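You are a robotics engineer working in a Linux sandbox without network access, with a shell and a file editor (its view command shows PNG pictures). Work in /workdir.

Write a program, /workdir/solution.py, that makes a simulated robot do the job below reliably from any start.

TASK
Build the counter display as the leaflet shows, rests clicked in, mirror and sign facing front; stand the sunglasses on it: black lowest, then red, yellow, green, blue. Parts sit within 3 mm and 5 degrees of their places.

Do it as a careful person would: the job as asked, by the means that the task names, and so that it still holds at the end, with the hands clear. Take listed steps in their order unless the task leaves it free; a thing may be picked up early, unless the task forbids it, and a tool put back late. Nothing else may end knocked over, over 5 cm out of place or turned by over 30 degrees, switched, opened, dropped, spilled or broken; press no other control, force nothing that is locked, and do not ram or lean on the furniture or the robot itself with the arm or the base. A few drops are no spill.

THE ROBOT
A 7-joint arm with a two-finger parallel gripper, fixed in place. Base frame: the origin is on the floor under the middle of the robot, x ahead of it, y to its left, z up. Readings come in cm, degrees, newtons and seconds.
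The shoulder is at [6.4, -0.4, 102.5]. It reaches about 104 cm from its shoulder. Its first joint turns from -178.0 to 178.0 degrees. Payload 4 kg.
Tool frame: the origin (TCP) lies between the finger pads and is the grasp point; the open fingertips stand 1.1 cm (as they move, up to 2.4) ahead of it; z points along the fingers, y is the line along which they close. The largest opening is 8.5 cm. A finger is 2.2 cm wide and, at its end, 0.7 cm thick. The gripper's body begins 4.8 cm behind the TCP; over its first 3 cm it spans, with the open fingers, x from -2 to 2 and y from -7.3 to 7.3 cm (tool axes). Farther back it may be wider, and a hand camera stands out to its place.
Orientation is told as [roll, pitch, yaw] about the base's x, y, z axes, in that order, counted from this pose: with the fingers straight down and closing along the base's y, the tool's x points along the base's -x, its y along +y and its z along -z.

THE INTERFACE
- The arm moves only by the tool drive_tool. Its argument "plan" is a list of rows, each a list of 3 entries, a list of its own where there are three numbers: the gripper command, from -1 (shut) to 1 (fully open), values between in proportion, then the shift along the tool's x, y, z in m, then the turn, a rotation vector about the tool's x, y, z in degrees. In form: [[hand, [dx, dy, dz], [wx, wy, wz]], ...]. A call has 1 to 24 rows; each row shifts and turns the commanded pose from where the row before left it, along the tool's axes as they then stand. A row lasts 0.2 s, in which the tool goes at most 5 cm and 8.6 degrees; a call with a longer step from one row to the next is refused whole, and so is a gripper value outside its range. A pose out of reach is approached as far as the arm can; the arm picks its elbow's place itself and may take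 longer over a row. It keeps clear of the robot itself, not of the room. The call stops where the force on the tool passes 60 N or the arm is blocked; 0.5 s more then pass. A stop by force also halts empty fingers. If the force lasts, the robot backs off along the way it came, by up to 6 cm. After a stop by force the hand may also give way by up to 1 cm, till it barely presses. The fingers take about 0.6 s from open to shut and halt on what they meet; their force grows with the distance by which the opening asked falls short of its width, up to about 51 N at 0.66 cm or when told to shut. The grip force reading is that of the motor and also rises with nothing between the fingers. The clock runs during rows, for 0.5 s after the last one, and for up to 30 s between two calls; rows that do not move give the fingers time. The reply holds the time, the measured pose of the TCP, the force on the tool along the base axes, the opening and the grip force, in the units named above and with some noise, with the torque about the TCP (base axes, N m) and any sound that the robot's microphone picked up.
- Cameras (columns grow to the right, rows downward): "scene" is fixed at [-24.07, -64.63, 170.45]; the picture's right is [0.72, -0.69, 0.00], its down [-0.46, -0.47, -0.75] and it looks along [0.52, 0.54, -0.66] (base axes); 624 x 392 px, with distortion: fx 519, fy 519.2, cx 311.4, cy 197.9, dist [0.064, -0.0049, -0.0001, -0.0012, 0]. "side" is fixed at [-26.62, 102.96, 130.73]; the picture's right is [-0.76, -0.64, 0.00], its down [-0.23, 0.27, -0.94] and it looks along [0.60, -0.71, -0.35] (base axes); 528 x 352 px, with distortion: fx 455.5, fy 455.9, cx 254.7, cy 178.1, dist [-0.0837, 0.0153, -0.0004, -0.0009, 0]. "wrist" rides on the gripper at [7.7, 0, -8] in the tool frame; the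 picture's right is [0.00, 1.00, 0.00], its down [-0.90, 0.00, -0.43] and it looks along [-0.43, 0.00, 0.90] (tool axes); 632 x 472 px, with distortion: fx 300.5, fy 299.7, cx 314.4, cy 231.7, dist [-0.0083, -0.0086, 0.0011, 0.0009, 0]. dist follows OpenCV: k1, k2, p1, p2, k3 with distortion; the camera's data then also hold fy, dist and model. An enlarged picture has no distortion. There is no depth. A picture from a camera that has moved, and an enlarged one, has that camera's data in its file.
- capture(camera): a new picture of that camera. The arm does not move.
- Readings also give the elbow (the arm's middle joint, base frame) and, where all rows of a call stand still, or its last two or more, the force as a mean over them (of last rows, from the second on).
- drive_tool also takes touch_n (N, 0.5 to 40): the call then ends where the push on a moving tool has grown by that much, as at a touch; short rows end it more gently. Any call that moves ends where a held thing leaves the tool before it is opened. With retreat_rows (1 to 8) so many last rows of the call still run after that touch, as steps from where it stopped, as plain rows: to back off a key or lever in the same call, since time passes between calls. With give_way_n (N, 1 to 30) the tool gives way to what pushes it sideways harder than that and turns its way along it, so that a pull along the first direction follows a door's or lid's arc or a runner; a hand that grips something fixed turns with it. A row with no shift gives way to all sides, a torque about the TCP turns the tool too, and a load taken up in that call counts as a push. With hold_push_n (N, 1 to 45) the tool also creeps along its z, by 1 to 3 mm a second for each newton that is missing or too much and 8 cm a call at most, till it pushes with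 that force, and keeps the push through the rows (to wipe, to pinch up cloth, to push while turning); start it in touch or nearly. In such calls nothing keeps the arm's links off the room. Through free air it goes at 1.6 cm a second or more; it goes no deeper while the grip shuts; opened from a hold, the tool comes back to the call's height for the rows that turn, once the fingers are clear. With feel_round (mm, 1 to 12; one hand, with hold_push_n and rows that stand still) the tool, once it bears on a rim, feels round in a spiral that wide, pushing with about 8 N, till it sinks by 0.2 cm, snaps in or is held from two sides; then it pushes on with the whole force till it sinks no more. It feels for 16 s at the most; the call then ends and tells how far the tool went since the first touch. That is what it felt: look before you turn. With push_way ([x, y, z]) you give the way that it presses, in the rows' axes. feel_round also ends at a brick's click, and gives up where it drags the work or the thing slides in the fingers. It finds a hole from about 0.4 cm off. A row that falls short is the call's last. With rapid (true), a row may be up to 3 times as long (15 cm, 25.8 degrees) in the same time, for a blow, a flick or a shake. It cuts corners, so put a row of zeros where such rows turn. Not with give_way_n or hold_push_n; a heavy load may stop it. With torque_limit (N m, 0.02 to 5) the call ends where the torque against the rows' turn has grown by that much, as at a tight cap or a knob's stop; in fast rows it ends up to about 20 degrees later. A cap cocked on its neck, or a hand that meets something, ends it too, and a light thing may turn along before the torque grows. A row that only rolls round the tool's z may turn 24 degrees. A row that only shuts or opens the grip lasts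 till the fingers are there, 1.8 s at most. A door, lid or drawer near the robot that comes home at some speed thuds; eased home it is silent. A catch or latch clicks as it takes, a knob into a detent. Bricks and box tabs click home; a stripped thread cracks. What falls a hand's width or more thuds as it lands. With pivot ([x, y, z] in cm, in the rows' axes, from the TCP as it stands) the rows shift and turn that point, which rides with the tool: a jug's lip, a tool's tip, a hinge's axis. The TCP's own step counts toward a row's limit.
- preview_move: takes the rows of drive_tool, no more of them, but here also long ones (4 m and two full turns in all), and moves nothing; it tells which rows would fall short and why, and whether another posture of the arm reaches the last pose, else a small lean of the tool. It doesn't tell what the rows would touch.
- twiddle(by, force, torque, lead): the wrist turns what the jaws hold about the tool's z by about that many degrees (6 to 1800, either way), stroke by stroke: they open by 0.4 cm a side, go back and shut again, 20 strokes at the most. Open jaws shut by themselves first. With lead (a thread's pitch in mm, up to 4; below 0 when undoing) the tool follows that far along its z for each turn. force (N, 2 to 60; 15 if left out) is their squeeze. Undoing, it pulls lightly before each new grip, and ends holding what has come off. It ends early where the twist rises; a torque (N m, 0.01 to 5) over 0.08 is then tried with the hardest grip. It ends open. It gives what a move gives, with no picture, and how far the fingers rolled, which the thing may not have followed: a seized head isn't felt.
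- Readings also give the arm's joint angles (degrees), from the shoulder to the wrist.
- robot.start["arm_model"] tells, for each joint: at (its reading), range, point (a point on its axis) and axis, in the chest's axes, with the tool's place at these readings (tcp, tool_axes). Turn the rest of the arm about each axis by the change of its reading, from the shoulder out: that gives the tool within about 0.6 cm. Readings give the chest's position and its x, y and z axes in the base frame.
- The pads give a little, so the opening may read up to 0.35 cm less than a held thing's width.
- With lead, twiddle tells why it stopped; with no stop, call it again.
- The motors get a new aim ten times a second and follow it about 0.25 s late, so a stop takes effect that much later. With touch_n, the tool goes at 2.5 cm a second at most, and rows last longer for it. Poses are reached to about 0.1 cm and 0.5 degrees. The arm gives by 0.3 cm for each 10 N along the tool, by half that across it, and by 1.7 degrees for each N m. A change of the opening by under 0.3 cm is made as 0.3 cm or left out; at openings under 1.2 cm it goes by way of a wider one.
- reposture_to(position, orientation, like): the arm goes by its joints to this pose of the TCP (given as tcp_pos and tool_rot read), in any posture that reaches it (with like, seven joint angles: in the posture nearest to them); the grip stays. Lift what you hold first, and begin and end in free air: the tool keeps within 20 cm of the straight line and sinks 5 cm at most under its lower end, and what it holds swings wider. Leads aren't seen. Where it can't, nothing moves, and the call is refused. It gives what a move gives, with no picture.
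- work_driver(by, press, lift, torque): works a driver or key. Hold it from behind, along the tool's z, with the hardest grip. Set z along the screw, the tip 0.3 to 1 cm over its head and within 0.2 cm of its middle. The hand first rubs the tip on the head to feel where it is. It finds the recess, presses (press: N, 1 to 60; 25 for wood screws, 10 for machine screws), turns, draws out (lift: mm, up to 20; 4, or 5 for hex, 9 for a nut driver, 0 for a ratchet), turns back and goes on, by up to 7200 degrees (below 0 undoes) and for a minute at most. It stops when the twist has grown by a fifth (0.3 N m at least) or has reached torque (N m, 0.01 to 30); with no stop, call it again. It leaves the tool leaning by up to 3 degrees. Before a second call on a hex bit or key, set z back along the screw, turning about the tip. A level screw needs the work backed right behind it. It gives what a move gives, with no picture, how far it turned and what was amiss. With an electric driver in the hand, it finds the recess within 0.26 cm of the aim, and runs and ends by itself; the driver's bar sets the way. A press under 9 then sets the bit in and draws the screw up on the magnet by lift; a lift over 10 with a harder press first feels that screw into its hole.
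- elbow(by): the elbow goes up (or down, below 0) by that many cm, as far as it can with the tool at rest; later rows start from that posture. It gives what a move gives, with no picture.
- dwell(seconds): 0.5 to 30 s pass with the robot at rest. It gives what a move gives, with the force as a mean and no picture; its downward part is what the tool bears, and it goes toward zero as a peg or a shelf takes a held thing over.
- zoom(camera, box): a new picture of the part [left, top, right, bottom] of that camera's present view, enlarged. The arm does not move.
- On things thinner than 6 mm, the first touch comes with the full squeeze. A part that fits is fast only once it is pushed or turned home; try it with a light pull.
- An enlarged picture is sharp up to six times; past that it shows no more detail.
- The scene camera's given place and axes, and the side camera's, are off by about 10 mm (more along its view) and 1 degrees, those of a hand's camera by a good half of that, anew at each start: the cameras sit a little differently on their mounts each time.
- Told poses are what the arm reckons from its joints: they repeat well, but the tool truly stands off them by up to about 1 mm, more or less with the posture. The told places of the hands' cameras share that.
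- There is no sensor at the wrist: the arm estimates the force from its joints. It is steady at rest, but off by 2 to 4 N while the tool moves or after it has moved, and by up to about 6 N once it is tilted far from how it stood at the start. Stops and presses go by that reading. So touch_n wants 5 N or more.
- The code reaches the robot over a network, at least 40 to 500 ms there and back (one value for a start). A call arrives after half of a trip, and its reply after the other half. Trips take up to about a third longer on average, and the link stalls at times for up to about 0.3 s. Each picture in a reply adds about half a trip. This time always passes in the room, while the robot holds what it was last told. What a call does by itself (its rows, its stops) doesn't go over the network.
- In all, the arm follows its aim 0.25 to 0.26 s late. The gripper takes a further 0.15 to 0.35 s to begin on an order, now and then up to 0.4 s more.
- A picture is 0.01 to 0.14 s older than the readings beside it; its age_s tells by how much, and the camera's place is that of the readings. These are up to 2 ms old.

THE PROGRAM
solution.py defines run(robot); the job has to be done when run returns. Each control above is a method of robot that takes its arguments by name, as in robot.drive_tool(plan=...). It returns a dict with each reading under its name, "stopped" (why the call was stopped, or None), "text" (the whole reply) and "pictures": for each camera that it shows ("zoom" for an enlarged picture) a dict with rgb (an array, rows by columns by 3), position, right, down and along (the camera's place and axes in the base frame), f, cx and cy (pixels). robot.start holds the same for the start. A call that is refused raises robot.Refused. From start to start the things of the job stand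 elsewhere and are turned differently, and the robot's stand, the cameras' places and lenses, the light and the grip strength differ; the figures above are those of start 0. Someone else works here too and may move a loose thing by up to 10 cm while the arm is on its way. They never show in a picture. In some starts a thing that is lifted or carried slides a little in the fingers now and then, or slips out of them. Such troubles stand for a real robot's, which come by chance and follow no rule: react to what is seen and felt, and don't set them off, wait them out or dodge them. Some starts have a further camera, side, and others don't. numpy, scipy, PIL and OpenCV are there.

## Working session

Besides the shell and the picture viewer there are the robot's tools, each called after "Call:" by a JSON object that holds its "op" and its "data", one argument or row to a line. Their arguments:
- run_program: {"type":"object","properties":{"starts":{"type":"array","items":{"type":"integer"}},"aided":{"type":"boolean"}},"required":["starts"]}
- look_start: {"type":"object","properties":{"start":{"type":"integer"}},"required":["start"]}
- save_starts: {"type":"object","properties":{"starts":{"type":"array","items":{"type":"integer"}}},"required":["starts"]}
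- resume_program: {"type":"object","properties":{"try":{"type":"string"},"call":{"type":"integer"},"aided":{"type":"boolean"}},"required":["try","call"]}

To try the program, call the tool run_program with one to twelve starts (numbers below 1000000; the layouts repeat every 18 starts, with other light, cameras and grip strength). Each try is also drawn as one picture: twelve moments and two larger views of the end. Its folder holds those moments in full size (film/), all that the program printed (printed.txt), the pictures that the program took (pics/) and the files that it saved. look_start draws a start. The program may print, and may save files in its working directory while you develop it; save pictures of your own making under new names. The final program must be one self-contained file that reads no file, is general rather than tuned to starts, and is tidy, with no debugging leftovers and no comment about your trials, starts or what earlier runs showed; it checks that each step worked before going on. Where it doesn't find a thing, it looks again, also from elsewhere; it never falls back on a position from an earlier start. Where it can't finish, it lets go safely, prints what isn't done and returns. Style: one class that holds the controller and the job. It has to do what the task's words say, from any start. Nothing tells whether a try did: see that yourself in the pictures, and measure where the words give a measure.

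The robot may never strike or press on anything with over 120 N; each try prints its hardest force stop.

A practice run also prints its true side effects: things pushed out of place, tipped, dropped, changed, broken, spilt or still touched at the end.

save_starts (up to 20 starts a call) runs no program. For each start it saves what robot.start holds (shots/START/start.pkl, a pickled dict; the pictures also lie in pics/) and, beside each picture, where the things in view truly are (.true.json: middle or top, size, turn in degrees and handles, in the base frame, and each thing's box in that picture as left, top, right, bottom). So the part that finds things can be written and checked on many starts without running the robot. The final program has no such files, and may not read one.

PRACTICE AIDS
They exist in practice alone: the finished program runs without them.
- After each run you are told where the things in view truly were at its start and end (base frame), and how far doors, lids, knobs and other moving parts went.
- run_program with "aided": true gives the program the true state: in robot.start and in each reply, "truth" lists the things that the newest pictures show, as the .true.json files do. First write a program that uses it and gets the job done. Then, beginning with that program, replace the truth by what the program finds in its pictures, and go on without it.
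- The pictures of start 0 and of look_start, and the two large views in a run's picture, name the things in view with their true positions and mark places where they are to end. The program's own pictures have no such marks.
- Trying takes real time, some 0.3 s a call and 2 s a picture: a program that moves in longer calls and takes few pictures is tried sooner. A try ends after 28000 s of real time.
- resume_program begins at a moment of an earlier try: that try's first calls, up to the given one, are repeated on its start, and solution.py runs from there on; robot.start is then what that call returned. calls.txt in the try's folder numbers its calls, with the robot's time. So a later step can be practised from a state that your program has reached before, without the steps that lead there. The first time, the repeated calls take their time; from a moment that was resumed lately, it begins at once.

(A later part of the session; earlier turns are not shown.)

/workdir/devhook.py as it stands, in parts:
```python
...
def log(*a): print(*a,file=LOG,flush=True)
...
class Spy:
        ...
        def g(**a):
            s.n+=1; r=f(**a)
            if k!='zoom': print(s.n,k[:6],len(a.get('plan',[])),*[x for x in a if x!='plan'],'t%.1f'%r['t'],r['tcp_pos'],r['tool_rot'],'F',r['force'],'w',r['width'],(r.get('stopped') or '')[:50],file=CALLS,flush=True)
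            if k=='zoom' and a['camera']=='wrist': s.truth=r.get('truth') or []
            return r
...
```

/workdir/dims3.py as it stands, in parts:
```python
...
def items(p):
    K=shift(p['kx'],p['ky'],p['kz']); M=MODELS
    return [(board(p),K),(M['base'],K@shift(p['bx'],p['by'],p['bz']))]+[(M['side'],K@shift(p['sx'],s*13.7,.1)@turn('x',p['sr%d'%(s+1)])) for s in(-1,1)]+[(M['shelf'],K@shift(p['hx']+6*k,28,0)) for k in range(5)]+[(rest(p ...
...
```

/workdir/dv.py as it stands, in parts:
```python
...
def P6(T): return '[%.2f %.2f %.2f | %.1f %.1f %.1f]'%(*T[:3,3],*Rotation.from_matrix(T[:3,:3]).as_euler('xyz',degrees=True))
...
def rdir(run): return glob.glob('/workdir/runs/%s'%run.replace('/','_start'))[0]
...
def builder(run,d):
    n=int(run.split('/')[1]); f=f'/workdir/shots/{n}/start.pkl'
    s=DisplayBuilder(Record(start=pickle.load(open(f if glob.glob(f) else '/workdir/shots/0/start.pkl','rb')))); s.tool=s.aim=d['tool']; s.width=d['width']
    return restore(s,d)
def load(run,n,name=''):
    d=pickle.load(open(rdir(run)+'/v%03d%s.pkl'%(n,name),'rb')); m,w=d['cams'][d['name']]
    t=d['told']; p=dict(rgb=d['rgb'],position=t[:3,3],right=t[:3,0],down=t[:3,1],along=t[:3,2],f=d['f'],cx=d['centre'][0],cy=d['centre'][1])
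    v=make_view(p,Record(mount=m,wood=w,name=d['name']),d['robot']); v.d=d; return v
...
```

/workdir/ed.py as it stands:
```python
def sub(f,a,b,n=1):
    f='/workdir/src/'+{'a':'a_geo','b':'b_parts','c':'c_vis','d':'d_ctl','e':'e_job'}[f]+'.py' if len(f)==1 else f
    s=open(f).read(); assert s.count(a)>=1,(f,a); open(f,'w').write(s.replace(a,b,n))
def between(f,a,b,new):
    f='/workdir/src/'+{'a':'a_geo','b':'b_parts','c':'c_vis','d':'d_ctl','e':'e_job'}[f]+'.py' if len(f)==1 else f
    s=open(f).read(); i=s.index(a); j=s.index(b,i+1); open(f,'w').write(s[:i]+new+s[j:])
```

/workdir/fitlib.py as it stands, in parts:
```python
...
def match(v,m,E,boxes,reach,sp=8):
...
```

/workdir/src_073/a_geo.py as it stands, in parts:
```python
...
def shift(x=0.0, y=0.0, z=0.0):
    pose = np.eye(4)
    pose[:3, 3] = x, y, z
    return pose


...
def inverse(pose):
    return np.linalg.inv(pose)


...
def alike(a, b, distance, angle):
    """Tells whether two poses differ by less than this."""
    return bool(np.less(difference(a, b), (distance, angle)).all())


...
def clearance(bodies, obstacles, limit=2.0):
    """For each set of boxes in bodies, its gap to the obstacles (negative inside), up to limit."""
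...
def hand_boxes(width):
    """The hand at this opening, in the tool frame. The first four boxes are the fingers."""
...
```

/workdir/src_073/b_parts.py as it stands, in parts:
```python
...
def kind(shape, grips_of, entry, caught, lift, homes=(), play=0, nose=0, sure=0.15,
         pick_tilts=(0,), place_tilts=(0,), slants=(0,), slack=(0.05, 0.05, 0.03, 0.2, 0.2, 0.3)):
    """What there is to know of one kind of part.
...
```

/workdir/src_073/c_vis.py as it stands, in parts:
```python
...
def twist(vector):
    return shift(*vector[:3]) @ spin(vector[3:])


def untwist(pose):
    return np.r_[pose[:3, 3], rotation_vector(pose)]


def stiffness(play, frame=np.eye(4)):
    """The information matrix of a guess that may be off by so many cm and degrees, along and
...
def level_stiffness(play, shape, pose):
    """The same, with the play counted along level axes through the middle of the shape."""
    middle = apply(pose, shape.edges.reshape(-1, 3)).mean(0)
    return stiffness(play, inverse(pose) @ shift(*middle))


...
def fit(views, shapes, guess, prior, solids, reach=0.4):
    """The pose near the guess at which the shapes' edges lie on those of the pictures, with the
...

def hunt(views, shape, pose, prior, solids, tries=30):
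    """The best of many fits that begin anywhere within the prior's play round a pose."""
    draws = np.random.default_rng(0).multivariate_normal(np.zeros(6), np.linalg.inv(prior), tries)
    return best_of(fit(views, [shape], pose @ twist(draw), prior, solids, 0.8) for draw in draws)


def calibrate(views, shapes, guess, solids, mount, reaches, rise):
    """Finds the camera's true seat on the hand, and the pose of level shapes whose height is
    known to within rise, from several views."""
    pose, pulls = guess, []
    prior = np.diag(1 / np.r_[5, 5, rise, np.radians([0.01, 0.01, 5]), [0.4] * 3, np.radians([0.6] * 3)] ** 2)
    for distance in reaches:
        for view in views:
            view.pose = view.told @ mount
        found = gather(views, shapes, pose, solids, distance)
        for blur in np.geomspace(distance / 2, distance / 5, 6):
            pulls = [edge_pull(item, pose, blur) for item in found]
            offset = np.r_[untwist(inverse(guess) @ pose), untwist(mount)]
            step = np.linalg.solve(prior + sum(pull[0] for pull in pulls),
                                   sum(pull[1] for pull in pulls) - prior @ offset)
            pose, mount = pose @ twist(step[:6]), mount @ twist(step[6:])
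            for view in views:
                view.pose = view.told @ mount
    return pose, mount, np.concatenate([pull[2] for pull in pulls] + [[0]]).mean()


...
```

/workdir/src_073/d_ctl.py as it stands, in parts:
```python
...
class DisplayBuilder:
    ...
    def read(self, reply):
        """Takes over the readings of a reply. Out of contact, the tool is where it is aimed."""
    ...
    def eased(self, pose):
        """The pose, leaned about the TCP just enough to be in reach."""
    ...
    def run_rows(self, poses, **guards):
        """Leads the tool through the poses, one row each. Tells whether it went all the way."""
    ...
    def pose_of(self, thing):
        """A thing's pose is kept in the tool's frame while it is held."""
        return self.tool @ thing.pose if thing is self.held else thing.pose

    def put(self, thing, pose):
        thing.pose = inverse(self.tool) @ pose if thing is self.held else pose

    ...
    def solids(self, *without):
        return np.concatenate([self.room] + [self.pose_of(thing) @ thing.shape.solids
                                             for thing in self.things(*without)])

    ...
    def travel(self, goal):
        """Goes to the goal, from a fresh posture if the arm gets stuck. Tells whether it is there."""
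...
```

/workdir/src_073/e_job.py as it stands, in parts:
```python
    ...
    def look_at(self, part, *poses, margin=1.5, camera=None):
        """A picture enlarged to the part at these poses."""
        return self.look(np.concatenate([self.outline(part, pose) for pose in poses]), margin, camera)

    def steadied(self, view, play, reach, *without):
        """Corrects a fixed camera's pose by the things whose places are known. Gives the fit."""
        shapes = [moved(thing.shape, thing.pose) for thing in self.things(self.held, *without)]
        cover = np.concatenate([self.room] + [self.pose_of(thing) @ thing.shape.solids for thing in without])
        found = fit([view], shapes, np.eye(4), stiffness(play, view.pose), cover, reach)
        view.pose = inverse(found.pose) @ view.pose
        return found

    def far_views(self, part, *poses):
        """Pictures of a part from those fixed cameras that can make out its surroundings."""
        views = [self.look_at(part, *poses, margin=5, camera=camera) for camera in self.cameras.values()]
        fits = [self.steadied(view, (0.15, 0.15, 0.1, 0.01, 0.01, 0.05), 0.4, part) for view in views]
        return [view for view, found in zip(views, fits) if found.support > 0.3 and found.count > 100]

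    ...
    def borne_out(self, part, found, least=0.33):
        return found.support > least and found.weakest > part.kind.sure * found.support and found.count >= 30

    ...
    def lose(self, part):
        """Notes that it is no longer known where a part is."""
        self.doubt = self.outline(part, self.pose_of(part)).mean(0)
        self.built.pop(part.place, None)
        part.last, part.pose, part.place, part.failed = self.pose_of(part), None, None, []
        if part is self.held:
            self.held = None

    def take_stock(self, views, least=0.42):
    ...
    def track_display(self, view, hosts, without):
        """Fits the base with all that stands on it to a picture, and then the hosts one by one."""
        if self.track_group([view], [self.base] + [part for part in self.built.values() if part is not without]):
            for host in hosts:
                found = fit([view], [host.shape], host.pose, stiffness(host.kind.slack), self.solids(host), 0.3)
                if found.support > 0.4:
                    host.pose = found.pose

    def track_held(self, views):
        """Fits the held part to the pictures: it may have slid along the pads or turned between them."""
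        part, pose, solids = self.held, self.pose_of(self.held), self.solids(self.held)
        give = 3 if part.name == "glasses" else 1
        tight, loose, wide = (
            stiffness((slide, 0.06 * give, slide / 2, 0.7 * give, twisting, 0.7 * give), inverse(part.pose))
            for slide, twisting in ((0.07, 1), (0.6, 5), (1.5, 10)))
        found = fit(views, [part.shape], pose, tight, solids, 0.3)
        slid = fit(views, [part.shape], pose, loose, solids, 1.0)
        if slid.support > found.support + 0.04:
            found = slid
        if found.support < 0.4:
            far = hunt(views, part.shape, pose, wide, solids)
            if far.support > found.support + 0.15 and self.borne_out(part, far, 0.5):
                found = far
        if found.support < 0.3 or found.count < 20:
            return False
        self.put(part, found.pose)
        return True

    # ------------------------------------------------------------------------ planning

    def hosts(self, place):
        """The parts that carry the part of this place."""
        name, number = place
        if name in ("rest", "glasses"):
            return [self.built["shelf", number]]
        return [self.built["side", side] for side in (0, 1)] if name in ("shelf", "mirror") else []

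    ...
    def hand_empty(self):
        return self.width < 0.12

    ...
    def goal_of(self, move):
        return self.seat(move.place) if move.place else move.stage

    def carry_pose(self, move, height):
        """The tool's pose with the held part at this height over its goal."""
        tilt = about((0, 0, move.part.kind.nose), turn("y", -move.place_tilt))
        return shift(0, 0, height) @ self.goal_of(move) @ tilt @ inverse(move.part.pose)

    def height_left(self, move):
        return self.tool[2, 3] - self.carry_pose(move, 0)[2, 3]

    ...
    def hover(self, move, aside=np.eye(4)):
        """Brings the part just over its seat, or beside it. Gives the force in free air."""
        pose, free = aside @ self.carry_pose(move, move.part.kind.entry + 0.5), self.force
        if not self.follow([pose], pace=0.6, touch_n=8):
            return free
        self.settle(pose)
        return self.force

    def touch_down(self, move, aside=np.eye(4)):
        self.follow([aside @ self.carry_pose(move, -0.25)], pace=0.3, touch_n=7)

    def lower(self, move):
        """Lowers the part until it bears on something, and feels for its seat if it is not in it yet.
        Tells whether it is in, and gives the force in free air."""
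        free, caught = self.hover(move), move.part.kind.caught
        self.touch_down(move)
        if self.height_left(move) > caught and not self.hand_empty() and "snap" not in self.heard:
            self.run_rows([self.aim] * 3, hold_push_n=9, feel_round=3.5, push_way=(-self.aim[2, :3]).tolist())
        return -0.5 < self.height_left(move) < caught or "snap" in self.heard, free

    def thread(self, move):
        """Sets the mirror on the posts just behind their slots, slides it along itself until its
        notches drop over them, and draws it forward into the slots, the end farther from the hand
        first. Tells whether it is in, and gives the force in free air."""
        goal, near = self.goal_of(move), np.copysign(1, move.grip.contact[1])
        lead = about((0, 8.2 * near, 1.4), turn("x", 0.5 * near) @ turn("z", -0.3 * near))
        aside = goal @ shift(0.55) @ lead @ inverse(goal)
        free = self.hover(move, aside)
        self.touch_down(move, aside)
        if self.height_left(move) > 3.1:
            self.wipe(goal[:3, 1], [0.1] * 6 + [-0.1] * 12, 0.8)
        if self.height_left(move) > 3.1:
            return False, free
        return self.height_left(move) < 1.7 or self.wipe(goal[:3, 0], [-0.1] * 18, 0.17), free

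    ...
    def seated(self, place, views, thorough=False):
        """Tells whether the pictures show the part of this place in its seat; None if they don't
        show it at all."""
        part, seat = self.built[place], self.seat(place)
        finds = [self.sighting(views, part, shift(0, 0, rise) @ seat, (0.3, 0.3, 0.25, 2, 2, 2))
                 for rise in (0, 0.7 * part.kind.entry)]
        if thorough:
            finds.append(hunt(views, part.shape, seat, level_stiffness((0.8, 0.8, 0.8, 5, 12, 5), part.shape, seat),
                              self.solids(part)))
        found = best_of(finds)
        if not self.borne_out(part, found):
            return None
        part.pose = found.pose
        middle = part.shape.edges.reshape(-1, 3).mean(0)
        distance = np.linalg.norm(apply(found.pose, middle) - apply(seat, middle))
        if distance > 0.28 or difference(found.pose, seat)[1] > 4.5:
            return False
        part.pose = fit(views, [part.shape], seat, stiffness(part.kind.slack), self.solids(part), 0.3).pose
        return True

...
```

```bash
cd /workdir && cat runs/076_start108/log.txt; ls runs/076_start108; grep -c feel_round runs/071*/moves.txt runs/067*/moves.txt | tr '\n' ' '; grep -h feel_round runs/071*/moves.txt runs/067*/moves.txt runs/042*/moves.txt | awk '{for(i=1;i<=NF;i++) if($i=="w") printf "%.1f\n",$(i+1)}' | sort | uniq -c
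```

```text
   v1 t722 c493 q [ 32  18  32 123 -15  39 -80] w 0.43
   disp True 0.71 1071 [0.07 -0.02 0.10 | 0.0 0.0 -0.0]
   far scene 0.71 1560 [-0.05 -0.1  -0.27]
   far side 0.64 1925 [-0.03 -0.13 -0.13]
   held False 0.30/0.16 0.34/0.23 327 HUNT 0.49/0.42 [0.00 0.00 0.00 | 0.0 0.0 0.0] TRUE[ 0.36 -0.32 -1.98] y-94 t4
   v2 t727 c497 q [ 31  20  31 125 -17  36 -78] w 0.43
   disp True 0.71 748 [-0.02 -0.02 0.03 | 0.0 0.0 -0.0]
   far scene 0.71 1430 [-0.06 -0.09 -0.27]
   far side 0.64 1784 [-0.   -0.16 -0.1 ]
   held True 0.30/0.13 0.33/0.19 338 HUNT 0.48/0.30 [0.18 0.06 0.06 | 0.8 0.1 -0.5] TRUE[ 0.4  -0.34 -1.94] y-94 t6
calls.txt
film
film.png
log.txt
moves.txt
pics
printed.txt
solution.py
start.pkl
v001.pkl
v001scene.pkl
v001side.pkl
v002.pkl
v002scene.pkl
v002side.pkl
runs/071_start100/moves.txt:0 runs/071_start101/moves.txt:1 runs/071_start103/moves.txt:0 runs/071_start89/moves.txt:1 runs/071_start90/moves.txt:1 runs/071_start91/moves.txt:0 runs/071_start92/moves.txt:1 runs/071_start94/moves.txt:1 runs/071_start95/moves.txt:1 runs/071_start97/moves.txt:3 runs/071_start98/moves.txt:2 runs/071_start99/moves.txt:0 runs/067_start79/moves.txt:2 runs/067_start80/moves.txt:0 runs/067_start81/moves.txt:0 runs/067_start82/moves.txt:0 runs/067_start83/moves.txt:0 runs/067_start84/moves.txt:1 runs/067_start85/moves.txt:1 runs/067_start86/moves.txt:0 runs/067_start87/moves.txt:0 runs/067_start88/moves.txt:0 runs/067_start93/moves.txt:1 runs/067_start96/moves.txt:0       7 0.3
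      1 0.4
      8 0.6
      8 1.2
      5 2.8
```

```bash
cd /workdir && python3 - <<'EOF'
import glob,re,collections,numpy as np
D=collections.defaultdict(list)
for f in sorted(glob.glob('runs/0[4-7]*_start*/log.txt')):
    mv=None
    for l in open(f):
        if l.startswith('MOVE'): mv=l.split()[1:5]; gw=l.split('grip')[1].split()[0]
        if re.match(r'   v\d',l): v=l.split()[0]; w=l.split()[-1]
        if l.startswith('   held') and mv:
            a=l.split(); s=max(a[2],a[3]); s,k=map(float,s.split('/'))
            D[mv[2]+(mv[3] if mv[2]=='glasses' else '')].append((s,k))
            if 'HUNT' in l: print(f[5:-8],v,mv,gw[:4],w,l.strip()[:100])
for k,v in D.items():
    v=np.array(v); print(k,len(v),np.percentile(v[:,0],[0,1,3,10,50]).round(2),np.percentile(v[:,1],[0,1,3,10,50]).round(2))
EOF
```

```text
042_start40 v62 ['t515', 'c239', 'rest', '0'] 1.2 1.19 held True 0.39/0.33 0.39/0.33 86 HUNT 0.47/0.37 [0.01 0.00 0.01 | -0.0 -0.1 0.0]
042_start47 v80 ['t671', 'c276', 'shelf', '4'] 3.0 0.0 held False 0.05/0.01 0.06/0.01 497 HUNT 0.10/0.05 [0.00 0.00 -0.00 | 0.0 0.0 0.0]
067_start82 v42 ['t377', 'c198', 'rest', '0'] 1.2 1.2 held True 0.38/0.10 0.40/0.15 125 HUNT 0.58/0.44 [0.01 0.10 0.17 | -0.6 0.1 -0.0]
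067_start82 v50 ['t472', 'c255', 'rest', '2'] 1.2 1.2 held True 0.40/0.12 0.42/0.19 127 HUNT 0.50/0.37 [-0.06 0.04 0.01 | 0.1 0.1 0.0]
sign 86 [0.71 0.72 0.74 0.77 0.8 ] [0.5  0.6  0.64 0.68 0.76]
side 164 [0.46 0.67 0.69 0.71 0.74] [0.24 0.52 0.58 0.62 0.68]
shelf 423 [0.06 0.7  0.75 0.78 0.81] [0.01 0.64 0.69 0.75 0.79]
rest 448 [0.39 0.47 0.49 0.55 0.66] [0.13 0.23 0.3  0.38 0.56]
mirror 81 [0.48 0.5  0.63 0.67 0.71] [0.06 0.07 0.51 0.58 0.65]
glasses0 76 [0.52 0.52 0.53 0.55 0.58] [0.29 0.3  0.32 0.34 0.4 ]
glasses1 78 [0.57 0.58 0.58 0.59 0.61] [0.32 0.35 0.36 0.38 0.45]
glasses2 80 [0.54 0.54 0.55 0.57 0.61] [0.34 0.35 0.36 0.38 0.44]
glasses3 80 [0.54 0.56 0.57 0.59 0.62] [0.36 0.36 0.37 0.4  0.47]
glasses4 94 [0.53 0.55 0.57 0.59 0.63] [0.27 0.28 0.32 0.33 0.39]
```

```bash
cd /workdir && nproc && cat > t70.py <<'EOF'
exec(open('dv.py').read())
import os,time
def views_of(run,n):
    v=load(run,n); s=builder(run,v.d); part=s.held
    s.track_display(v,[],part)
    far=[load(run,n,c) for c in ('scene','side') if os.path.exists(rdir(run)+'/v%03d%s.pkl'%(n,c))]
    far=[f for f in far if (lambda r:r.support>.3 and r.count>100)(s.steadied(f,(0.15,0.15,0.1,0.01,0.01,0.05),0.4,part))]
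    return s,[v]+far
if __name__=='__main__':
  for run,n in (('076/108',1),('076/108',2)):
    s,V=views_of(run,n); part=s.held; pose=s.pose_of(part); solids=s.solids(part)
    for VV in (V,V[:2]):
      for give in (3,6):
        loose=stiffness((.6,.06*give,.6,.7*give,5,.7*give),inverse(part.pose))
        for drop in (0,.8,1.6,2.4):
            t=time.time(); f=fit(VV,[part.shape],shift(0,0,-drop)@pose,loose,solids,1.0); g=fit(VV,[part.shape],f.pose,loose,solids,.6)
            print(n,len(VV),give,drop,'%.2f/%.2f'%(f.support,f.weakest),f.count,P6(inverse(pose)@f.pose),'%.2f/%.2f'%(g.support,g.weakest),P6(inverse(pose)@g.pose),'%.1f'%(time.time()-t))
EOF
python3 t70.py; grep -n -B6 -A8 "0.37/0.12" runs/071_start101/log.txt | cut -c1-170
```

```text
2
1 3 3 0 0.35/0.25 320 [0.16 0.08 -0.76 | -0.6 -1.3 0.6] 0.42/0.31 [0.13 -0.05 -1.16 | -1.2 -0.8 0.9] 0.2
1 3 3 0.8 0.50/0.43 318 [0.08 0.15 -1.56 | -0.4 -0.7 0.2] 0.51/0.42 [0.05 0.16 -1.59 | -0.5 0.2 0.5] 0.2
1 3 3 1.6 0.49/0.35 311 [0.02 0.08 -1.62 | -0.8 0.5 -0.2] 0.53/0.42 [0.04 0.06 -1.63 | -1.6 1.6 -0.1] 0.2
1 3 3 2.4 0.49/0.39 317 [0.04 0.06 -1.63 | -0.1 -0.1 -0.3] 0.51/0.43 [0.04 0.13 -1.60 | -0.9 0.4 0.0] 0.2
1 3 6 0 0.35/0.26 310 [0.19 0.06 -0.71 | -1.0 -2.1 0.9] 0.44/0.33 [0.21 -0.08 -1.14 | -1.2 -2.0 1.4] 0.1
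1 3 6 0.8 0.50/0.42 318 [0.07 0.17 -1.55 | -0.2 -0.7 0.5] 0.53/0.41 [0.03 0.06 -1.65 | -1.5 2.1 -0.1] 0.2
1 3 6 1.6 0.54/0.42 341 [0.21 -0.43 -1.80 | -3.4 1.5 -3.1] 0.62/0.48 [0.35 -0.66 -1.98 | -4.5 3.7 -4.6] 0.2
1 3 6 2.4 0.54/0.45 344 [0.23 -0.44 -1.83 | -3.0 1.1 -3.1] 0.61/0.50 [0.36 -0.67 -1.99 | -4.7 3.6 -4.7] 0.2
1 2 3 0 0.49/0.44 135 [0.13 -0.34 -0.17 | -1.4 -0.8 0.2] 0.49/0.37 [0.15 -0.29 -0.31 | 0.1 -0.8 0.5] 0.1
1 2 3 0.8 0.53/0.41 137 [0.12 -0.06 -0.73 | 0.9 -0.9 0.1] 0.54/0.46 [0.13 0.04 -0.89 | 1.0 -0.6 0.5] 0.1
1 2 3 1.6 0.53/0.48 134 [0.11 0.21 -1.17 | 2.7 -1.1 -0.1] 0.54/0.48 [0.18 0.20 -1.09 | 3.0 -1.2 0.8] 0.1
1 2 3 2.4 0.40/0.26 125 [-0.01 0.19 -2.47 | 0.5 -0.1 -0.4] 0.47/0.36 [0.43 0.18 -2.78 | -0.7 -1.9 -2.2] 0.1
1 2 6 0 0.52/0.42 140 [0.20 -0.20 -0.10 | -0.0 -1.6 0.6] 0.53/0.42 [0.21 -0.31 -0.24 | -1.4 -1.9 1.1] 0.1
1 2 6 0.8 0.50/0.39 135 [0.12 -0.06 -0.72 | 1.2 -0.9 0.2] 0.55/0.42 [0.13 0.05 -0.91 | 1.0 -0.3 0.5] 0.1
1 2 6 1.6 0.47/0.37 140 [0.23 0.03 -1.66 | -0.8 1.0 -2.0] 0.53/0.34 [0.19 0.05 -1.54 | -0.0 1.7 -0.9] 0.1
1 2 6 2.4 0.46/0.34 132 [0.44 -0.06 -2.21 | -0.4 -1.9 -4.0] 0.51/0.36 [0.64 -0.08 -2.43 | -2.7 -2.5 -6.6] 0.1
2 3 3 0 0.33/0.19 332 [0.22 0.25 0.15 | 1.6 -0.9 -0.3] 0.35/0.21 [0.45 0.05 0.02 | 0.1 -1.5 -1.9] 0.2
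2 3 3 0.8 0.48/0.33 356 [0.41 -0.00 -1.52 | -1.1 -1.2 -1.8] 0.50/0.37 [0.66 -0.38 -1.70 | -3.2 -1.7 -3.7] 0.2
2 3 3 1.6 0.48/0.35 361 [0.36 0.07 -1.50 | -0.7 -0.8 -1.6] 0.48/0.39 [0.57 -0.21 -1.62 | -2.0 -1.7 -2.7] 0.2
2 3 3 2.4 0.38/0.30 330 [0.19 0.29 -1.85 | -0.2 -0.9 0.1] 0.48/0.40 [0.58 -0.09 -1.60 | -0.9 -2.6 -1.2] 0.2
2 3 6 0 0.32/0.19 358 [0.49 -0.02 -0.05 | 0.3 -1.1 -1.6] 0.35/0.24 [0.86 -0.43 -0.31 | -2.1 -2.2 -4.6] 0.2
2 3 6 0.8 0.49/0.38 351 [0.68 -0.13 -1.58 | -1.2 -3.9 -1.8] 0.55/0.47 [0.93 -0.53 -1.82 | -2.3 -3.2 -4.5] 0.1
2 3 6 1.6 0.48/0.37 347 [0.71 -0.16 -1.59 | -1.4 -4.0 -2.1] 0.55/0.46 [0.92 -0.53 -1.82 | -2.3 -3.0 -4.5] 0.1
2 3 6 2.4 0.40/0.27 349 [0.57 0.03 -1.93 | -1.0 -3.8 -0.4] 0.47/0.35 [0.93 -0.27 -1.71 | -0.4 -5.9 -1.8] 0.1
2 2 3 0 0.41/0.25 148 [0.11 0.11 0.17 | 2.9 -1.0 1.1] 0.46/0.26 [0.27 0.18 0.02 | 4.6 -2.2 0.8] 0.1
2 2 3 0.8 0.46/0.33 149 [0.16 0.01 -0.91 | 1.1 -0.9 0.5] 0.46/0.29 [0.22 0.12 -1.03 | 3.0 -1.7 1.1] 0.1
2 2 3 1.6 0.43/0.38 142 [0.19 0.16 -1.77 | -0.5 -0.9 0.2] 0.47/0.41 [0.52 -0.11 -1.72 | -1.5 -2.6 -0.6] 0.1
2 2 3 2.4 0.40/0.27 154 [0.28 0.49 -2.34 | 0.5 -1.2 -0.5] 0.44/0.35 [0.57 0.26 -2.15 | 0.5 -3.4 -1.1] 0.1
2 2 6 0 0.46/0.18 153 [0.63 -0.12 -0.09 | -0.1 -2.6 -2.8] 0.49/0.25 [1.20 -0.03 0.09 | 1.6 -4.0 -7.0] 0.1
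2 2 6 0.8 0.46/0.31 152 [0.59 0.03 -1.09 | 0.6 -3.4 -1.3] 0.54/0.37 [1.15 0.12 -1.15 | 2.8 -4.7 -5.8] 0.1
2 2 6 1.6 0.48/0.35 151 [0.59 -0.09 -1.64 | -0.9 -3.2 -1.0] 0.51/0.36 [1.04 -0.10 -1.73 | -1.1 -4.1 -4.6] 0.1
2 2 6 2.4 0.44/0.34 138 [0.43 0.26 -2.04 | 1.1 -4.2 0.9] 0.48/0.36 [0.33 0.27 -1.86 | 1.9 -3.7 2.0] 0.1
58-   seen side True 0.72/0.59 218 [0.04 0.05 -0.00 | -0.1 0.0 -0.0] 
59-   picked True w 0.59 F [-0.7 -0.4  4.1]
60-   v13 t157 c60 q [  26   29   48  114  -50   35 -126] w 0.59
61-   disp True 0.28 284 [0.27 1.00 0.07 | 0.0 0.0 -1.0]
62-   far scene 0.70 1369 [-0.01 -0.06 -0.04]
63-   far side 0.64 1191 [-0.05 -0.07 -0.06]
64:   held True 0.37/0.12 0.46/0.24 559  [-0.13 -0.01 -0.81 | -0.6 0.4 -0.3] 
65-   v14 t162 c65 q [  26   30   48  114  -51   34 -128] w 0.63
66-   disp True 0.64 225 [-0.14 -0.04 0.04 | 0.0 0.0 1.0]
67-   far scene 0.73 1386 [-0.01 -0.09 -0.03]
68-   far side 0.67 1197 [-0.04 -0.1  -0.07]
69-   held True 0.46/0.25 0.77/0.70 553  [-0.02 -0.09 -1.25 | -0.6 0.2 0.3] 
70-   lowered left 0.73 F [-3.5  1.4  9.2] lat [-0.01 -0.06]
71-   v15 t193 c76 q [  28   21   50  116  -46   35 -129] w 1.47
72-   disp True 0.70 359 [-0.35 0.21 -0.01 | 0.0 0.0 0.2]
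```

```bash
cd /workdir && for f in runs/0[4-7]*/moves.txt; do grep -H -B2 -A1 "feel_round.* w \(0\.4\|1\.2[5-9]\|1\.3\)" $f | cut -c6-190; done | head -60; echo; for f in runs/0{42,67,71}_*/log.txt; do grep -c "^camera side" $f; done | sort | uniq -c
```

```text
042_start41/moves.txt-529 drive_ 2 t1024.9 [68.11, 15.58, 99.18] [-5.8, 0.0, 87.1] F [1.2, 0.3, -0.9] w 0.43 
042_start41/moves.txt-530 drive_ 10 touch_n t1028.0 [68.12, 15.58, 97.35] [-5.8, -0.2, 87.5] F [-0.3, 0.2, -1.9] w 0.43 stopped in row 10: the force on the tool changed b
042_start41/moves.txt:531 drive_ 4 hold_push_n feel_round push_way t1045.6 [68.25, 15.58, 96.78] [-6.3, -0.2, 88.1] F [0.3, 1.3, 6.7] w 0.43 
042_start41/moves.txt-532 drive_ 2 t1047.1 [68.23, 15.5, 96.79] [-6.4, -0.1, 87.6] F [0.8, 1.8, 4.2] w 0.43 
070_start88/moves.txt-593 drive_ 2 t896.4 [68.34, 15.6, 99.18] [-5.4, -0.7, 86.6] F [1.6, 0.2, 2.2] w 0.44 
070_start88/moves.txt-594 drive_ 10 touch_n t898.9 [68.37, 15.57, 97.58] [-5.0, -0.4, 86.6] F [0.8, 0.3, 2.2] w 0.44 stopped in row 9: the force on the tool changed by
070_start88/moves.txt:595 drive_ 4 hold_push_n feel_round push_way t905.1 [68.66, 15.65, 96.93] [-5.3, -0.4, 86.6] F [2.4, -0.8, 1.5] w 0.44 stopped in row 4: it sank and bears again, o
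070_start88/moves.txt-596 drive_ 2 t906.6 [68.67, 15.65, 96.93] [-5.3, -0.4, 86.6] F [2.5, -0.2, 0.7] w 1.29 

     36 1
```

```bash
cd /workdir && for d in runs/*_start* shots/*; do [ -d $d/pics ] && { [ -f $d/pics/000_side.png ] && echo side || echo "noside $d $(ls $d/pics | head -3 | tr '\n' ' ')"; }; done | sort | uniq -c | head -30; grep -h "^camera side" runs/0{42,67,71}_*/log.txt | cut -c1-30 | sort | uniq -c | sort -k4 | head -8
```

```text
      1 noside runs/002_start1 000_scene.png 000_wrist.png 
      1 noside runs/056_start67 214_zoom.json 214_zoom.png 
      1 noside runs/057_start69 461_zoom.json 461_zoom.png 463_zoom.json 
      1 noside runs/058_start78 447_zoom.json 447_zoom.png 449_zoom.json 
      1 noside runs/059_start78 558_zoom.json 558_zoom.png 562_zoom.json 
      1 noside runs/060_start78 559_zoom.json 559_zoom.png 563_zoom.json 
      1 noside runs/068_start88 567_zoom.json 567_zoom.png 569_zoom.json 
      1 noside runs/069_start88 568_zoom.json 568_zoom.png 570_zoom.json 
      1 noside runs/070_start88 568_zoom.json 568_zoom.png 570_zoom.json 
      1 noside runs/072_start99 508_zoom.json 508_zoom.png 510_zoom.json 
      1 noside runs/074_start108 549_zoom.json 549_zoom.png 550_zoom.json 
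      1 noside runs/076_start108 539_zoom.json 539_zoom.png 540_zoom.json 
     59 side
      1 camera side True 0.69 981 [-0.
      1 camera side True 0.71 1219 [-0
      1 camera side True 0.72 1026 [-0
      1 camera side True 0.72 1097 [-0
      1 camera side True 0.72 1142 [-0
      1 camera side True 0.72 1189 [-0
      1 camera side True 0.72 1225 [-0
      1 camera side True 0.72 1277 [0.
```

```bash
cd /workdir && ls runs/002_start1 runs/002_start1/pics; ls shots/1/pics; python3 - <<'EOF'
import pickle,glob
for f in sorted(glob.glob('shots/*/start.pkl')):
    d=pickle.load(open(f,'rb')); print(f,{k:[round(x) for x in v['position']] for k,v in d['pictures'].items()})
EOF
```

```text
runs/002_start1:
pics

runs/002_start1/pics:
000_scene.png
000_wrist.png
000_scene.json
000_scene.png
000_scene.true.json
000_side.json
000_side.png
000_side.true.json
000_wrist.json
000_wrist.png
000_wrist.true.json
shots/0/start.pkl {'scene': [-24, -65, 170], 'wrist': [26, 32, 109], 'side': [-27, 103, 131]}
shots/1/start.pkl {'scene': [-1, 70, 197], 'wrist': [45, -14, 109], 'side': [-16, 78, 115]}
shots/10/start.pkl {'scene': [22, 98, 178], 'wrist': [39, -28, 113], 'side': [-25, 101, 141]}
shots/11/start.pkl {'scene': [-8, -48, 152], 'wrist': [35, 18, 112], 'side': [-19, 63, 128]}
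shots/12/start.pkl {'scene': [6, 67, 192], 'wrist': [42, -21, 111], 'side': [-18, -63, 108]}
shots/13/start.pkl {'scene': [20, -36, 162], 'wrist': [32, 23, 118], 'side': [-4, 66, 120]}
shots/14/start.pkl {'scene': [13, 62, 161], 'wrist': [38, 3, 113], 'side': [-17, -53, 110]}
shots/15/start.pkl {'scene': [10, 79, 135], 'wrist': [40, 26, 114], 'side': [-1, -59, 121]}
shots/16/start.pkl {'scene': [4, -51, 135], 'wrist': [22, 35, 107], 'side': [-30, 102, 118]}
shots/17/start.pkl {'scene': [19, -31, 163], 'wrist': [17, 34, 108], 'side': [42, 98, 128]}
shots/2/start.pkl {'scene': [4, -56, 150], 'wrist': [30, 26, 117], 'side': [-22, 101, 131]}
shots/3/start.pkl {'scene': [27, 90, 138], 'wrist': [16, 39, 112], 'side': [-46, 138, 149]}
shots/4/start.pkl {'scene': [-11, -54, 184], 'wrist': [21, 34, 113], 'side': [-16, 70, 127]}
shots/5/start.pkl {'scene': [13, -30, 164], 'wrist': [37, 26, 116], 'side': [8, 84, 125]}
shots/6/start.pkl {'scene': [34, 89, 149], 'wrist': [19, 37, 110], 'side': [-9, -38, 119]}
shots/7/start.pkl {'scene': [-25, 97, 167], 'wrist': [47, 7, 110], 'side': [-48, 149, 146]}
shots/8/start.pkl {'scene': [-2, -51, 136], 'wrist': [39, 28, 110], 'side': [-24, 100, 124]}
shots/9/start.pkl {'scene': [-25, 89, 152], 'wrist': [40, 3, 115], 'side': [-3, -55, 114]}
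```

```bash
cd /workdir && python3 - <<'EOF'
exec(open('ed.py').read())
between('c','def hunt(views, shape, pose, prior, solids, tries=30):','def calibrate(','''def hunt(views, shape, pose, prior, solids, tries=30):
    """Many fits that begin anywhere within the prior's play round a pose."""
    draws = np.random.default_rng(0).multivariate_normal(np.zeros(6), np.linalg.inv(prior), tries)
    return [fit(views, [shape], pose @ twist(draw), prior, solids, 0.8) for draw in draws]


''')
sub('e','''            finds.append(hunt(views, part.shape, seat, level_stiffness((0.8, 0.8, 0.8, 5, 12, 5), part.shape, seat),
                              self.solids(part)))''','''            finds += hunt(views, part.shape, seat, level_stiffness((0.8, 0.8, 0.8, 5, 12, 5), part.shape, seat),
                          self.solids(part))''')
between('e','    def track_held(self, views):','    # ------------------------------------------------------------------------ planning','''    def pinched(self, pose):
        """Tells whether the held part, at this pose, would lie against both pads."""
        pads = (self.tool @ hand_boxes(self.width))[[0, 2], None]
        return np.abs(clearance(pads, pose @ self.held.shape.solids)).max() < 0.3

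    def track_held(self, views):
        """Fits the held part to the pictures: it may have slid along the pads or turned between them.
        If it shows badly, or the opening has changed, it is looked for lower down, too."""
        part, pose, solids = self.held, self.pose_of(self.held), self.solids(self.held)
        give, shifted = 3 if part.name == "glasses" else 1, abs(self.width - self.gripped) > 0.25
        tight, loose, wide = (
            stiffness((slide, 0.06 * rock, slide / 2, 0.7 * rock, twisting, 0.7 * rock), inverse(part.pose))
            for slide, twisting, rock in ((0.07, 1, give), (0.6, 5, give), (1, 8, 2 * give)))
        found = fit(views, [part.shape], pose, tight, solids, 0.3)
        slid = fit(views, [part.shape], pose, loose, solids, 1.0)
        if slid.support > found.support + 0.04:
            found = slid
        if found.support < 0.5 or shifted:
            finds = [far for drop in (0, 0.8, 1.6, 2.4)
                     for far in hunt(views, part.shape, shift(0, 0, -drop) @ pose, wide, solids, 10)]
            finds += [fit(views, [part.shape], far.pose, wide, solids, 0.6) for far in sorted(finds, key=evidence)[-9:]]
            far = best_of([far for far in finds if self.pinched(far.pose)] or [found])
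            if shifted or far.support > found.support + 0.12 and self.borne_out(part, far, 0.5):
                found = far
        if found.support < 0.3 or found.count < 20:
            return False
        self.put(part, found.pose)
        self.gripped = self.width
        return True

''')
sub('d','''        self.held = None
''','''        self.held, self.gripped = None, self.width
''')
sub('e','''        self.built.pop(part.place, None)
        part.place = None
''','''        self.built.pop(part.place, None)
        part.place, self.gripped = None, self.width
''')
EOF
grep -n "def line_up" -A14 src/e_job.py
cat > t71.py <<'EOF'
exec(open('t70.py').read().split("if __name__")[0])
for run,n,g in (('076/108',1,1.3),('076/108',2,1.3),('071/101',13,.6),('067/82',42,1.2),('067/82',50,1.2)):
  for k in (3,2,1):
    s,V=views_of(run,n); part=s.held; pose=s.pose_of(part); s.gripped=g
    L=[]; _b=best_of
    def best_of(F,_b=_b): F=list(F); L.append((_b(F),len(F))); return L[-1][0]
    t=time.time(); r=s.track_held(V[:k]); best_of=_b
    print(run,n,k,r,P6(inverse(pose)@s.pose_of(part)),[('%.2f/%.2f'%(f.support,f.weakest),m) for f,m in L],'%.1f'%(time.time()-t))
EOF
python3 t71.py
```

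```text
661:    def line_up(self, move, heights):
662-        """Brings the held part over its goal, by sight of both. Tells whether that has worked."""
663-        part = move.part
664-        for height in heights:
665-            goal = self.eased(self.carry_pose(move, part.kind.entry + height))
666-            if self.hand_empty() or not self.travel(goal) and (self.stopped or not alike(self.tool, goal, 1.5, 6)):
667-                return False
668-            views = [self.look_at(part, self.pose_of(part), self.goal_of(move), margin=2 + height)]
669-            if move.place:
670-                self.track_display(views[0], self.hosts(move.place), part)
671-            seen = self.track_held(views + self.far_views(part, self.pose_of(part), self.goal_of(move)))
672-        return seen
673-
674-    def hover(self, move, aside=np.eye(4)):
675-        """Brings the part just over its seat, or beside it. Gives the force in free air."""
076/108 1 3 True [0.44 -0.22 -1.80 | -0.5 -2.0 -0.5] [('0.52/0.38', 9)] 4.2
076/108 1 2 True [0.41 -0.68 -2.01 | -4.5 -0.9 -1.2] [('0.55/0.47', 11)] 2.8
076/108 1 1 True [0.53 -0.21 -1.80 | 0.3 -2.4 -0.9] [('0.60/0.54', 13)] 1.7
076/108 2 3 True [1.14 -0.65 -1.89 | -1.9 -6.0 -4.0] [('0.52/0.37', 13)] 4.2
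076/108 2 2 True [1.34 -0.54 -1.64 | -1.4 -8.3 -4.3] [('0.59/0.49', 12)] 2.9
076/108 2 1 True [1.16 -0.98 -1.14 | -3.7 -5.9 -4.4] [('0.64/0.46', 12)] 1.8
071/101 13 3 True [-0.21 -0.04 -2.09 | -0.6 0.8 -0.2] [('0.78/0.69', 49)] 4.1
071/101 13 2 True [0.88 -0.01 -0.97 | -0.5 -5.7 -0.3] [] 0.1
071/101 13 1 True [-0.03 0.00 0.01 | -0.6 0.1 -0.4] [] 0.1Traceback (most recent call last):
  File "/workdir/t71.py", line 4, in <module>
    s,V=views_of(run,n); part=s.held; pose=s.pose_of(part); s.gripped=g
        ~~~~~~~~^^^^^^^
  File "<string>", line 4, in views_of
  File "<string>", line 31, in load
FileNotFoundError: [Errno 2] No such file or directory: '/workdir/runs/067_start82/v042.pkl'
```

```bash
cd /workdir && cat > t72.py <<'EOF'
exec(open('t70.py').read().split("if __name__")[0])
s,V=views_of('076/108',1); part=s.held; pose=s.pose_of(part); solids=s.solids(part)
pads = (s.tool @ hand_boxes(s.width))[[0, 2], None]
for slide,zs,tw,rock in ((1,.5,8,6),(.6,.6,5,6),(.7,.5,6,8)):
    wide=stiffness((slide, 0.06 * rock, zs, 0.7 * rock, tw, 0.7 * rock), inverse(part.pose))
    finds = [far for drop in (0, 0.8, 1.6, 2.4) for far in hunt(V, part.shape, shift(0, 0, -drop) @ pose, wide, solids, 10)]
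    for it in range(2):
        finds += [fit(V, [part.shape], far.pose, wide, solids, 0.8) for far in sorted(finds, key=evidence)[-9:]]
        print(slide,it)
        for f in sorted(finds,key=evidence)[-5:]: print('   %.2f/%.2f'%(f.support,f.weakest),P6(inverse(pose)@f.pose),clearance(pads,f.pose@part.shape.solids))
EOF
python3 t72.py
```

```text
1 0
   0.52/0.44 [-0.10 0.18 -1.53 | -2.2 1.7 -0.7] [-0.53 -0.11]
   0.51/0.41 [0.38 -0.44 -1.78 | -1.7 -0.6 -1.1] [-0.28  0.05]
   0.53/0.42 [0.46 -0.27 -1.83 | -0.8 -1.8 -0.8] [-0.2   0.05]
   0.54/0.44 [0.16 -0.24 -1.76 | -3.2 2.6 -1.6] [-0.28  0.04]
   0.55/0.48 [0.17 -0.39 -1.76 | -4.1 2.2 -3.0] [-0.38 -0.  ]
1 1
   0.55/0.48 [0.17 -0.39 -1.76 | -4.1 2.2 -3.0] [-0.38 -0.  ]
   0.55/0.48 [0.17 -0.39 -1.76 | -4.1 2.2 -3.0] [-0.38 -0.  ]
   0.60/0.47 [0.39 -0.69 -1.99 | -4.5 3.0 -4.4] [-0.15 -0.07]
   0.61/0.50 [0.34 -0.69 -1.98 | -4.8 3.7 -4.5] [-0.16 -0.07]
   0.62/0.51 [0.35 -0.68 -1.97 | -4.7 3.5 -4.4] [-0.16 -0.07]
0.6 0
   0.60/0.45 [0.36 -0.67 -1.98 | -5.1 3.5 -4.9] [-0.18 -0.06]
   0.54/0.48 [0.13 -0.39 -1.76 | -4.3 2.7 -3.3] [-0.39 -0.01]
   0.62/0.49 [0.38 -0.69 -2.00 | -4.9 3.5 -4.9] [-0.16 -0.07]
   0.62/0.47 [0.35 -0.68 -1.98 | -5.2 3.7 -4.8] [-0.17 -0.07]
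   0.62/0.51 [0.36 -0.67 -1.98 | -4.7 3.4 -4.7] [-0.17 -0.06]
0.6 1
   0.62/0.52 [0.34 -0.67 -1.98 | -4.6 3.9 -4.6] [-0.15 -0.08]
   0.62/0.51 [0.34 -0.69 -1.99 | -4.9 3.9 -4.6] [-0.15 -0.08]
   0.62/0.51 [0.36 -0.67 -1.98 | -4.7 3.4 -4.7] [-0.17 -0.06]
   0.60/0.49 [0.39 -0.68 -1.99 | -4.4 3.1 -4.3] [-0.16 -0.07]
   0.62/0.53 [0.34 -0.68 -1.98 | -4.6 3.9 -4.6] [-0.15 -0.08]
0.7 0
   0.62/0.51 [0.36 -0.68 -1.99 | -4.8 3.6 -4.7] [-0.16 -0.07]
   0.62/0.52 [0.35 -0.67 -1.99 | -4.7 3.9 -4.7] [-0.15 -0.08]
   0.62/0.52 [0.33 -0.68 -1.98 | -4.7 3.9 -4.5] [-0.15 -0.08]
   0.63/0.52 [0.34 -0.68 -1.98 | -4.6 3.8 -4.5] [-0.15 -0.08]
   0.62/0.54 [0.35 -0.67 -1.97 | -4.6 3.8 -4.9] [-0.17 -0.06]
0.7 1
   0.62/0.53 [0.34 -0.67 -1.98 | -4.6 3.9 -4.6] [-0.15 -0.08]
   0.62/0.52 [0.35 -0.69 -1.99 | -4.8 3.8 -4.6] [-0.15 -0.08]
   0.62/0.52 [0.35 -0.69 -1.99 | -4.8 3.8 -4.6] [-0.15 -0.08]
   0.63/0.52 [0.34 -0.68 -1.98 | -4.6 3.8 -4.5] [-0.15 -0.08]
   0.62/0.54 [0.35 -0.67 -1.97 | -4.6 3.8 -4.9] [-0.17 -0.06]
```

```bash
cd /workdir && python3 - <<'EOF'
exec(open('ed.py').read())
sub('e','(1, 8, 2 * give)','(0.9, 7, give ** 2)')
sub('e','''            finds += [fit(views, [part.shape], far.pose, wide, solids, 0.6) for far in sorted(finds, key=evidence)[-9:]]
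''','')
between('e','    def line_up(self, move, heights):','    def hover(self','''    def watch(self, move, margin):
        """Looks at the held part and its goal. Tells whether the part is in the hand as it was taken to be."""
        part, expected = move.part, move.part.pose
        views = [self.look_at(part, self.pose_of(part), self.goal_of(move), margin=margin)]
        if move.place:
            self.track_display(views[0], self.hosts(move.place), part)
        views += self.far_views(part, self.pose_of(part), self.goal_of(move))
        return self.track_held(views) and alike(expected, part.pose, 0.5, 5)

    def line_up(self, move, heights):
        """Brings the held part over its goal, by sight of both. Tells whether that has worked."""
        for height in heights:
            goal = self.eased(self.carry_pose(move, move.part.kind.entry + height))
            if self.hand_empty() or not self.travel(goal) and (self.stopped or not alike(self.tool, goal, 1.5, 6)):
                return False
            steady = self.watch(move, 2 + height)
        return steady

''')
between('e','    def lower(self, move):','    def thread(self','''    def lower(self, move):
        """Lowers the part until it bears on something, and feels for its seat if it is not in it yet;
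        sunglasses can tip between the pads under that push. Tells whether it is in, and gives the
        force in free air."""
        free, caught = self.hover(move), move.part.kind.caught
        self.touch_down(move)
        if self.height_left(move) > caught and not self.hand_empty() and "snap" not in self.heard:
            self.run_rows([self.aim] * 3, hold_push_n=9, feel_round=3.5, push_way=(-self.aim[2, :3]).tolist())
            if move.part.name == "glasses" and not self.watch(move, 2):
                return False, free
        return -0.5 < self.height_left(move) < caught or "snap" in self.heard, free

''')
sub('e','''        if found.support < 0.3 or found.count < 20:
            return False
        self.put(part, found.pose)''','''        if found.support < (0.42 if part.name == "glasses" else 0.3) or found.count < 20:
            return False
        self.put(part, found.pose)''')
EOF
sed -i "s/,('067\/82',42,1.2),('067\/82',50,1.2)//" t71.py; python3 t71.py
cat > t73.py <<'EOF'
# effect of leaving out the side camera on the in-hand estimate
exec(open('t70.py').read().split("if __name__")[0])
import re
R=[]
for d in sorted(glob.glob('runs/071_start*'))[int(sys.argv[1])::2]:
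    run='071/'+d.split('start')[1]; n=None; k=0
    for l in open(d+'/log.txt'):
        if l.startswith('MOVE'): k=0
        m=re.match(r'   v(\d+) ',l)
        if m: n=int(m.group(1))
        if l.startswith('   held'):
            s,V=views_of(run,n); part=s.held; s.gripped=s.width
            if k==0: cur=[part.pose]*3
            out=[]
            for i,VV in enumerate((V,[v for v in V if v.camera.name!='side'])):
                part.pose=cur[i]; L=[]; _b=best_of
                def best_of(F,_b=_b): F=list(F); L.append(_b(F)); return L[-1]
                r=s.track_held(VV); best_of=_b
                out.append((r,alike(cur[i],part.pose,.5,5),len(L))); cur[i]=part.pose
            e=untwist(inverse(cur[0])@cur[1]); e[3:]=np.degrees(e[3:])
            R.append((run,n,k,part.name,part.colour,out,e)); k+=1
pickle.dump(R,open('t73_%s.pkl'%sys.argv[1],'wb'))
EOF
(OMP_NUM_THREADS=1 timeout 550 python3 t73.py 0 & OMP_NUM_THREADS=1 timeout 550 python3 t73.py 1; wait)
```

```text
076/108 1 3 True [0.40 -0.74 -2.01 | -5.1 3.2 -4.7] [('0.63/0.50', 17)] 2.9
076/108 1 2 True [0.40 -0.78 -2.26 | -10.9 3.4 -2.2] [('0.59/0.53', 9)] 2.0
076/108 1 1 True [1.08 -1.24 -0.74 | -7.8 -2.8 -6.5] [('0.66/0.54', 10)] 1.2
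076/108 2 3 True [1.14 -0.73 -1.83 | -3.7 -6.0 -4.1] [('0.55/0.47', 20)] 3.4
076/108 2 2 True [1.22 -0.88 -0.23 | 0.2 -5.0 -6.1] [('0.57/0.43', 11)] 2.5
076/108 2 1 True [0.98 -1.02 -0.11 | -1.0 -2.0 -5.9] [('0.62/0.35', 12)] 1.5
071/101 13 3 True [-0.20 -0.04 -2.09 | -0.6 0.8 -0.2] [('0.78/0.69', 40)] 3.4
071/101 13 2 True [0.88 -0.01 -0.97 | -0.5 -5.7 -0.3] [] 0.1
071/101 13 1 True [-0.03 0.00 0.01 | -0.6 0.1 -0.4] [] 0.1
```

```bash
cd /workdir && python3 - <<'EOF'
import pickle,numpy as np
np.set_printoptions(precision=2,suppress=True,linewidth=170)
R=sum((pickle.load(open(f't73_{i}.pkl','rb')) for i in (0,1)),[])
for name in ('side','shelf','rest','sign','mirror','glasses'):
    E=np.array([r[6] for r in R if r[3]==name and r[2]>0])
    print(name,len(E),'mean',E.mean(0),'sd',E.std(0),'max',np.abs(E).max(0))
for r in R:
    if any(o!=(True,True,0) for o in r[5]): print(r[:5],r[5],r[6])
EOF
```

```text
side 25 mean [ 0.01  0.01  0.02  0.06 -0.13  0.04] sd [0.1  0.02 0.1  0.11 0.85 0.09] max [0.45 0.05 0.49 0.31 4.08 0.2 ]
shelf 62 mean [-0.   -0.   -0.01 -0.02  0.05 -0.  ] sd [0.   0.   0.02 0.12 0.16 0.03] max [0.02 0.01 0.06 0.35 0.56 0.17]
rest 69 mean [-0.02 -0.   -0.04 -0.01 -0.08  0.01] sd [0.03 0.01 0.06 0.06 0.47 0.05] max [0.11 0.05 0.21 0.19 1.7  0.13]
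sign 12 mean [-0.01 -0.   -0.05 -0.25  0.13 -0.02] sd [0.03 0.03 0.07 0.26 0.34 0.1 ] max [0.07 0.06 0.23 0.79 1.08 0.27]
mirror 12 mean [-0.01  0.    0.01 -0.06  0.05  0.04] sd [0.03 0.04 0.06 0.18 0.16 0.08] max [0.11 0.07 0.13 0.43 0.53 0.16]
glasses 60 mean [-0.01 -0.02 -0.   -0.05  0.12  0.01] sd [0.04 0.04 0.05 0.52 0.46 0.1 ] max [0.22 0.17 0.14 1.84 2.78 0.29]
('071/100', 50, 0, 'rest', None) [(True, True, 1), (True, True, 1)] [-0.02 -0.02 -0.01  0.    0.13 -0.01]
('071/103', 46, 0, 'rest', None) [(True, True, 1), (True, True, 1)] [-0.09  0.   -0.21 -0.03 -0.09  0.05]
('071/103', 62, 0, 'rest', None) [(True, True, 0), (True, True, 1)] [-0.02 -0.03 -0.01 -0.02  0.09 -0.04]
('071/92', 13, 0, 'side', None) [(True, False, 0), (True, False, 0)] [ 0.02 -0.   -0.01 -0.02 -0.06  0.02]
('071/98', 77, 0, 'mirror', None) [(True, False, 0), (True, False, 0)] [-0.07  0.06  0.13  0.22  0.3   0.01]
('071/101', 13, 0, 'side', None) [(True, False, 1), (True, False, 0)] [ 1.07  0.02  1.13  0.07 -6.51 -0.15]
('071/101', 14, 1, 'side', None) [(True, True, 0), (True, False, 0)] [ 0.45  0.05  0.49  0.3  -4.08 -0.13]
('071/89', 47, 0, 'rest', None) [(True, True, 0), (True, True, 1)] [ 0.04  0.01 -0.11  0.01  0.51 -0.03]
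('071/89', 48, 1, 'rest', None) [(True, True, 1), (True, True, 0)] [ 0.02  0.01  0.01  0.02 -1.15 -0.01]
('071/89', 52, 1, 'rest', None) [(True, True, 1), (True, True, 1)] [ 0.   -0.01  0.02 -0.05 -0.39 -0.02]
('071/94', 52, 1, 'rest', None) [(True, True, 1), (True, True, 0)] [ 0.04  0.02 -0.1   0.07  0.58  0.  ]
('071/97', 43, 1, 'rest', None) [(True, True, 1), (True, True, 1)] [ 0.02  0.05 -0.02  0.19  0.15 -0.09]
('071/97', 47, 1, 'rest', None) [(True, True, 1), (True, True, 1)] [ 0.02  0.02 -0.03  0.11  0.04 -0.03]
('071/97', 51, 1, 'rest', None) [(True, True, 1), (True, True, 1)] [ 0.02  0.04 -0.01  0.17 -0.05  0.05]
('071/99', 51, 0, 'rest', None) [(True, True, 0), (True, True, 1)] [-0.05  0.   -0.13  0.07  1.09  0.04]
```

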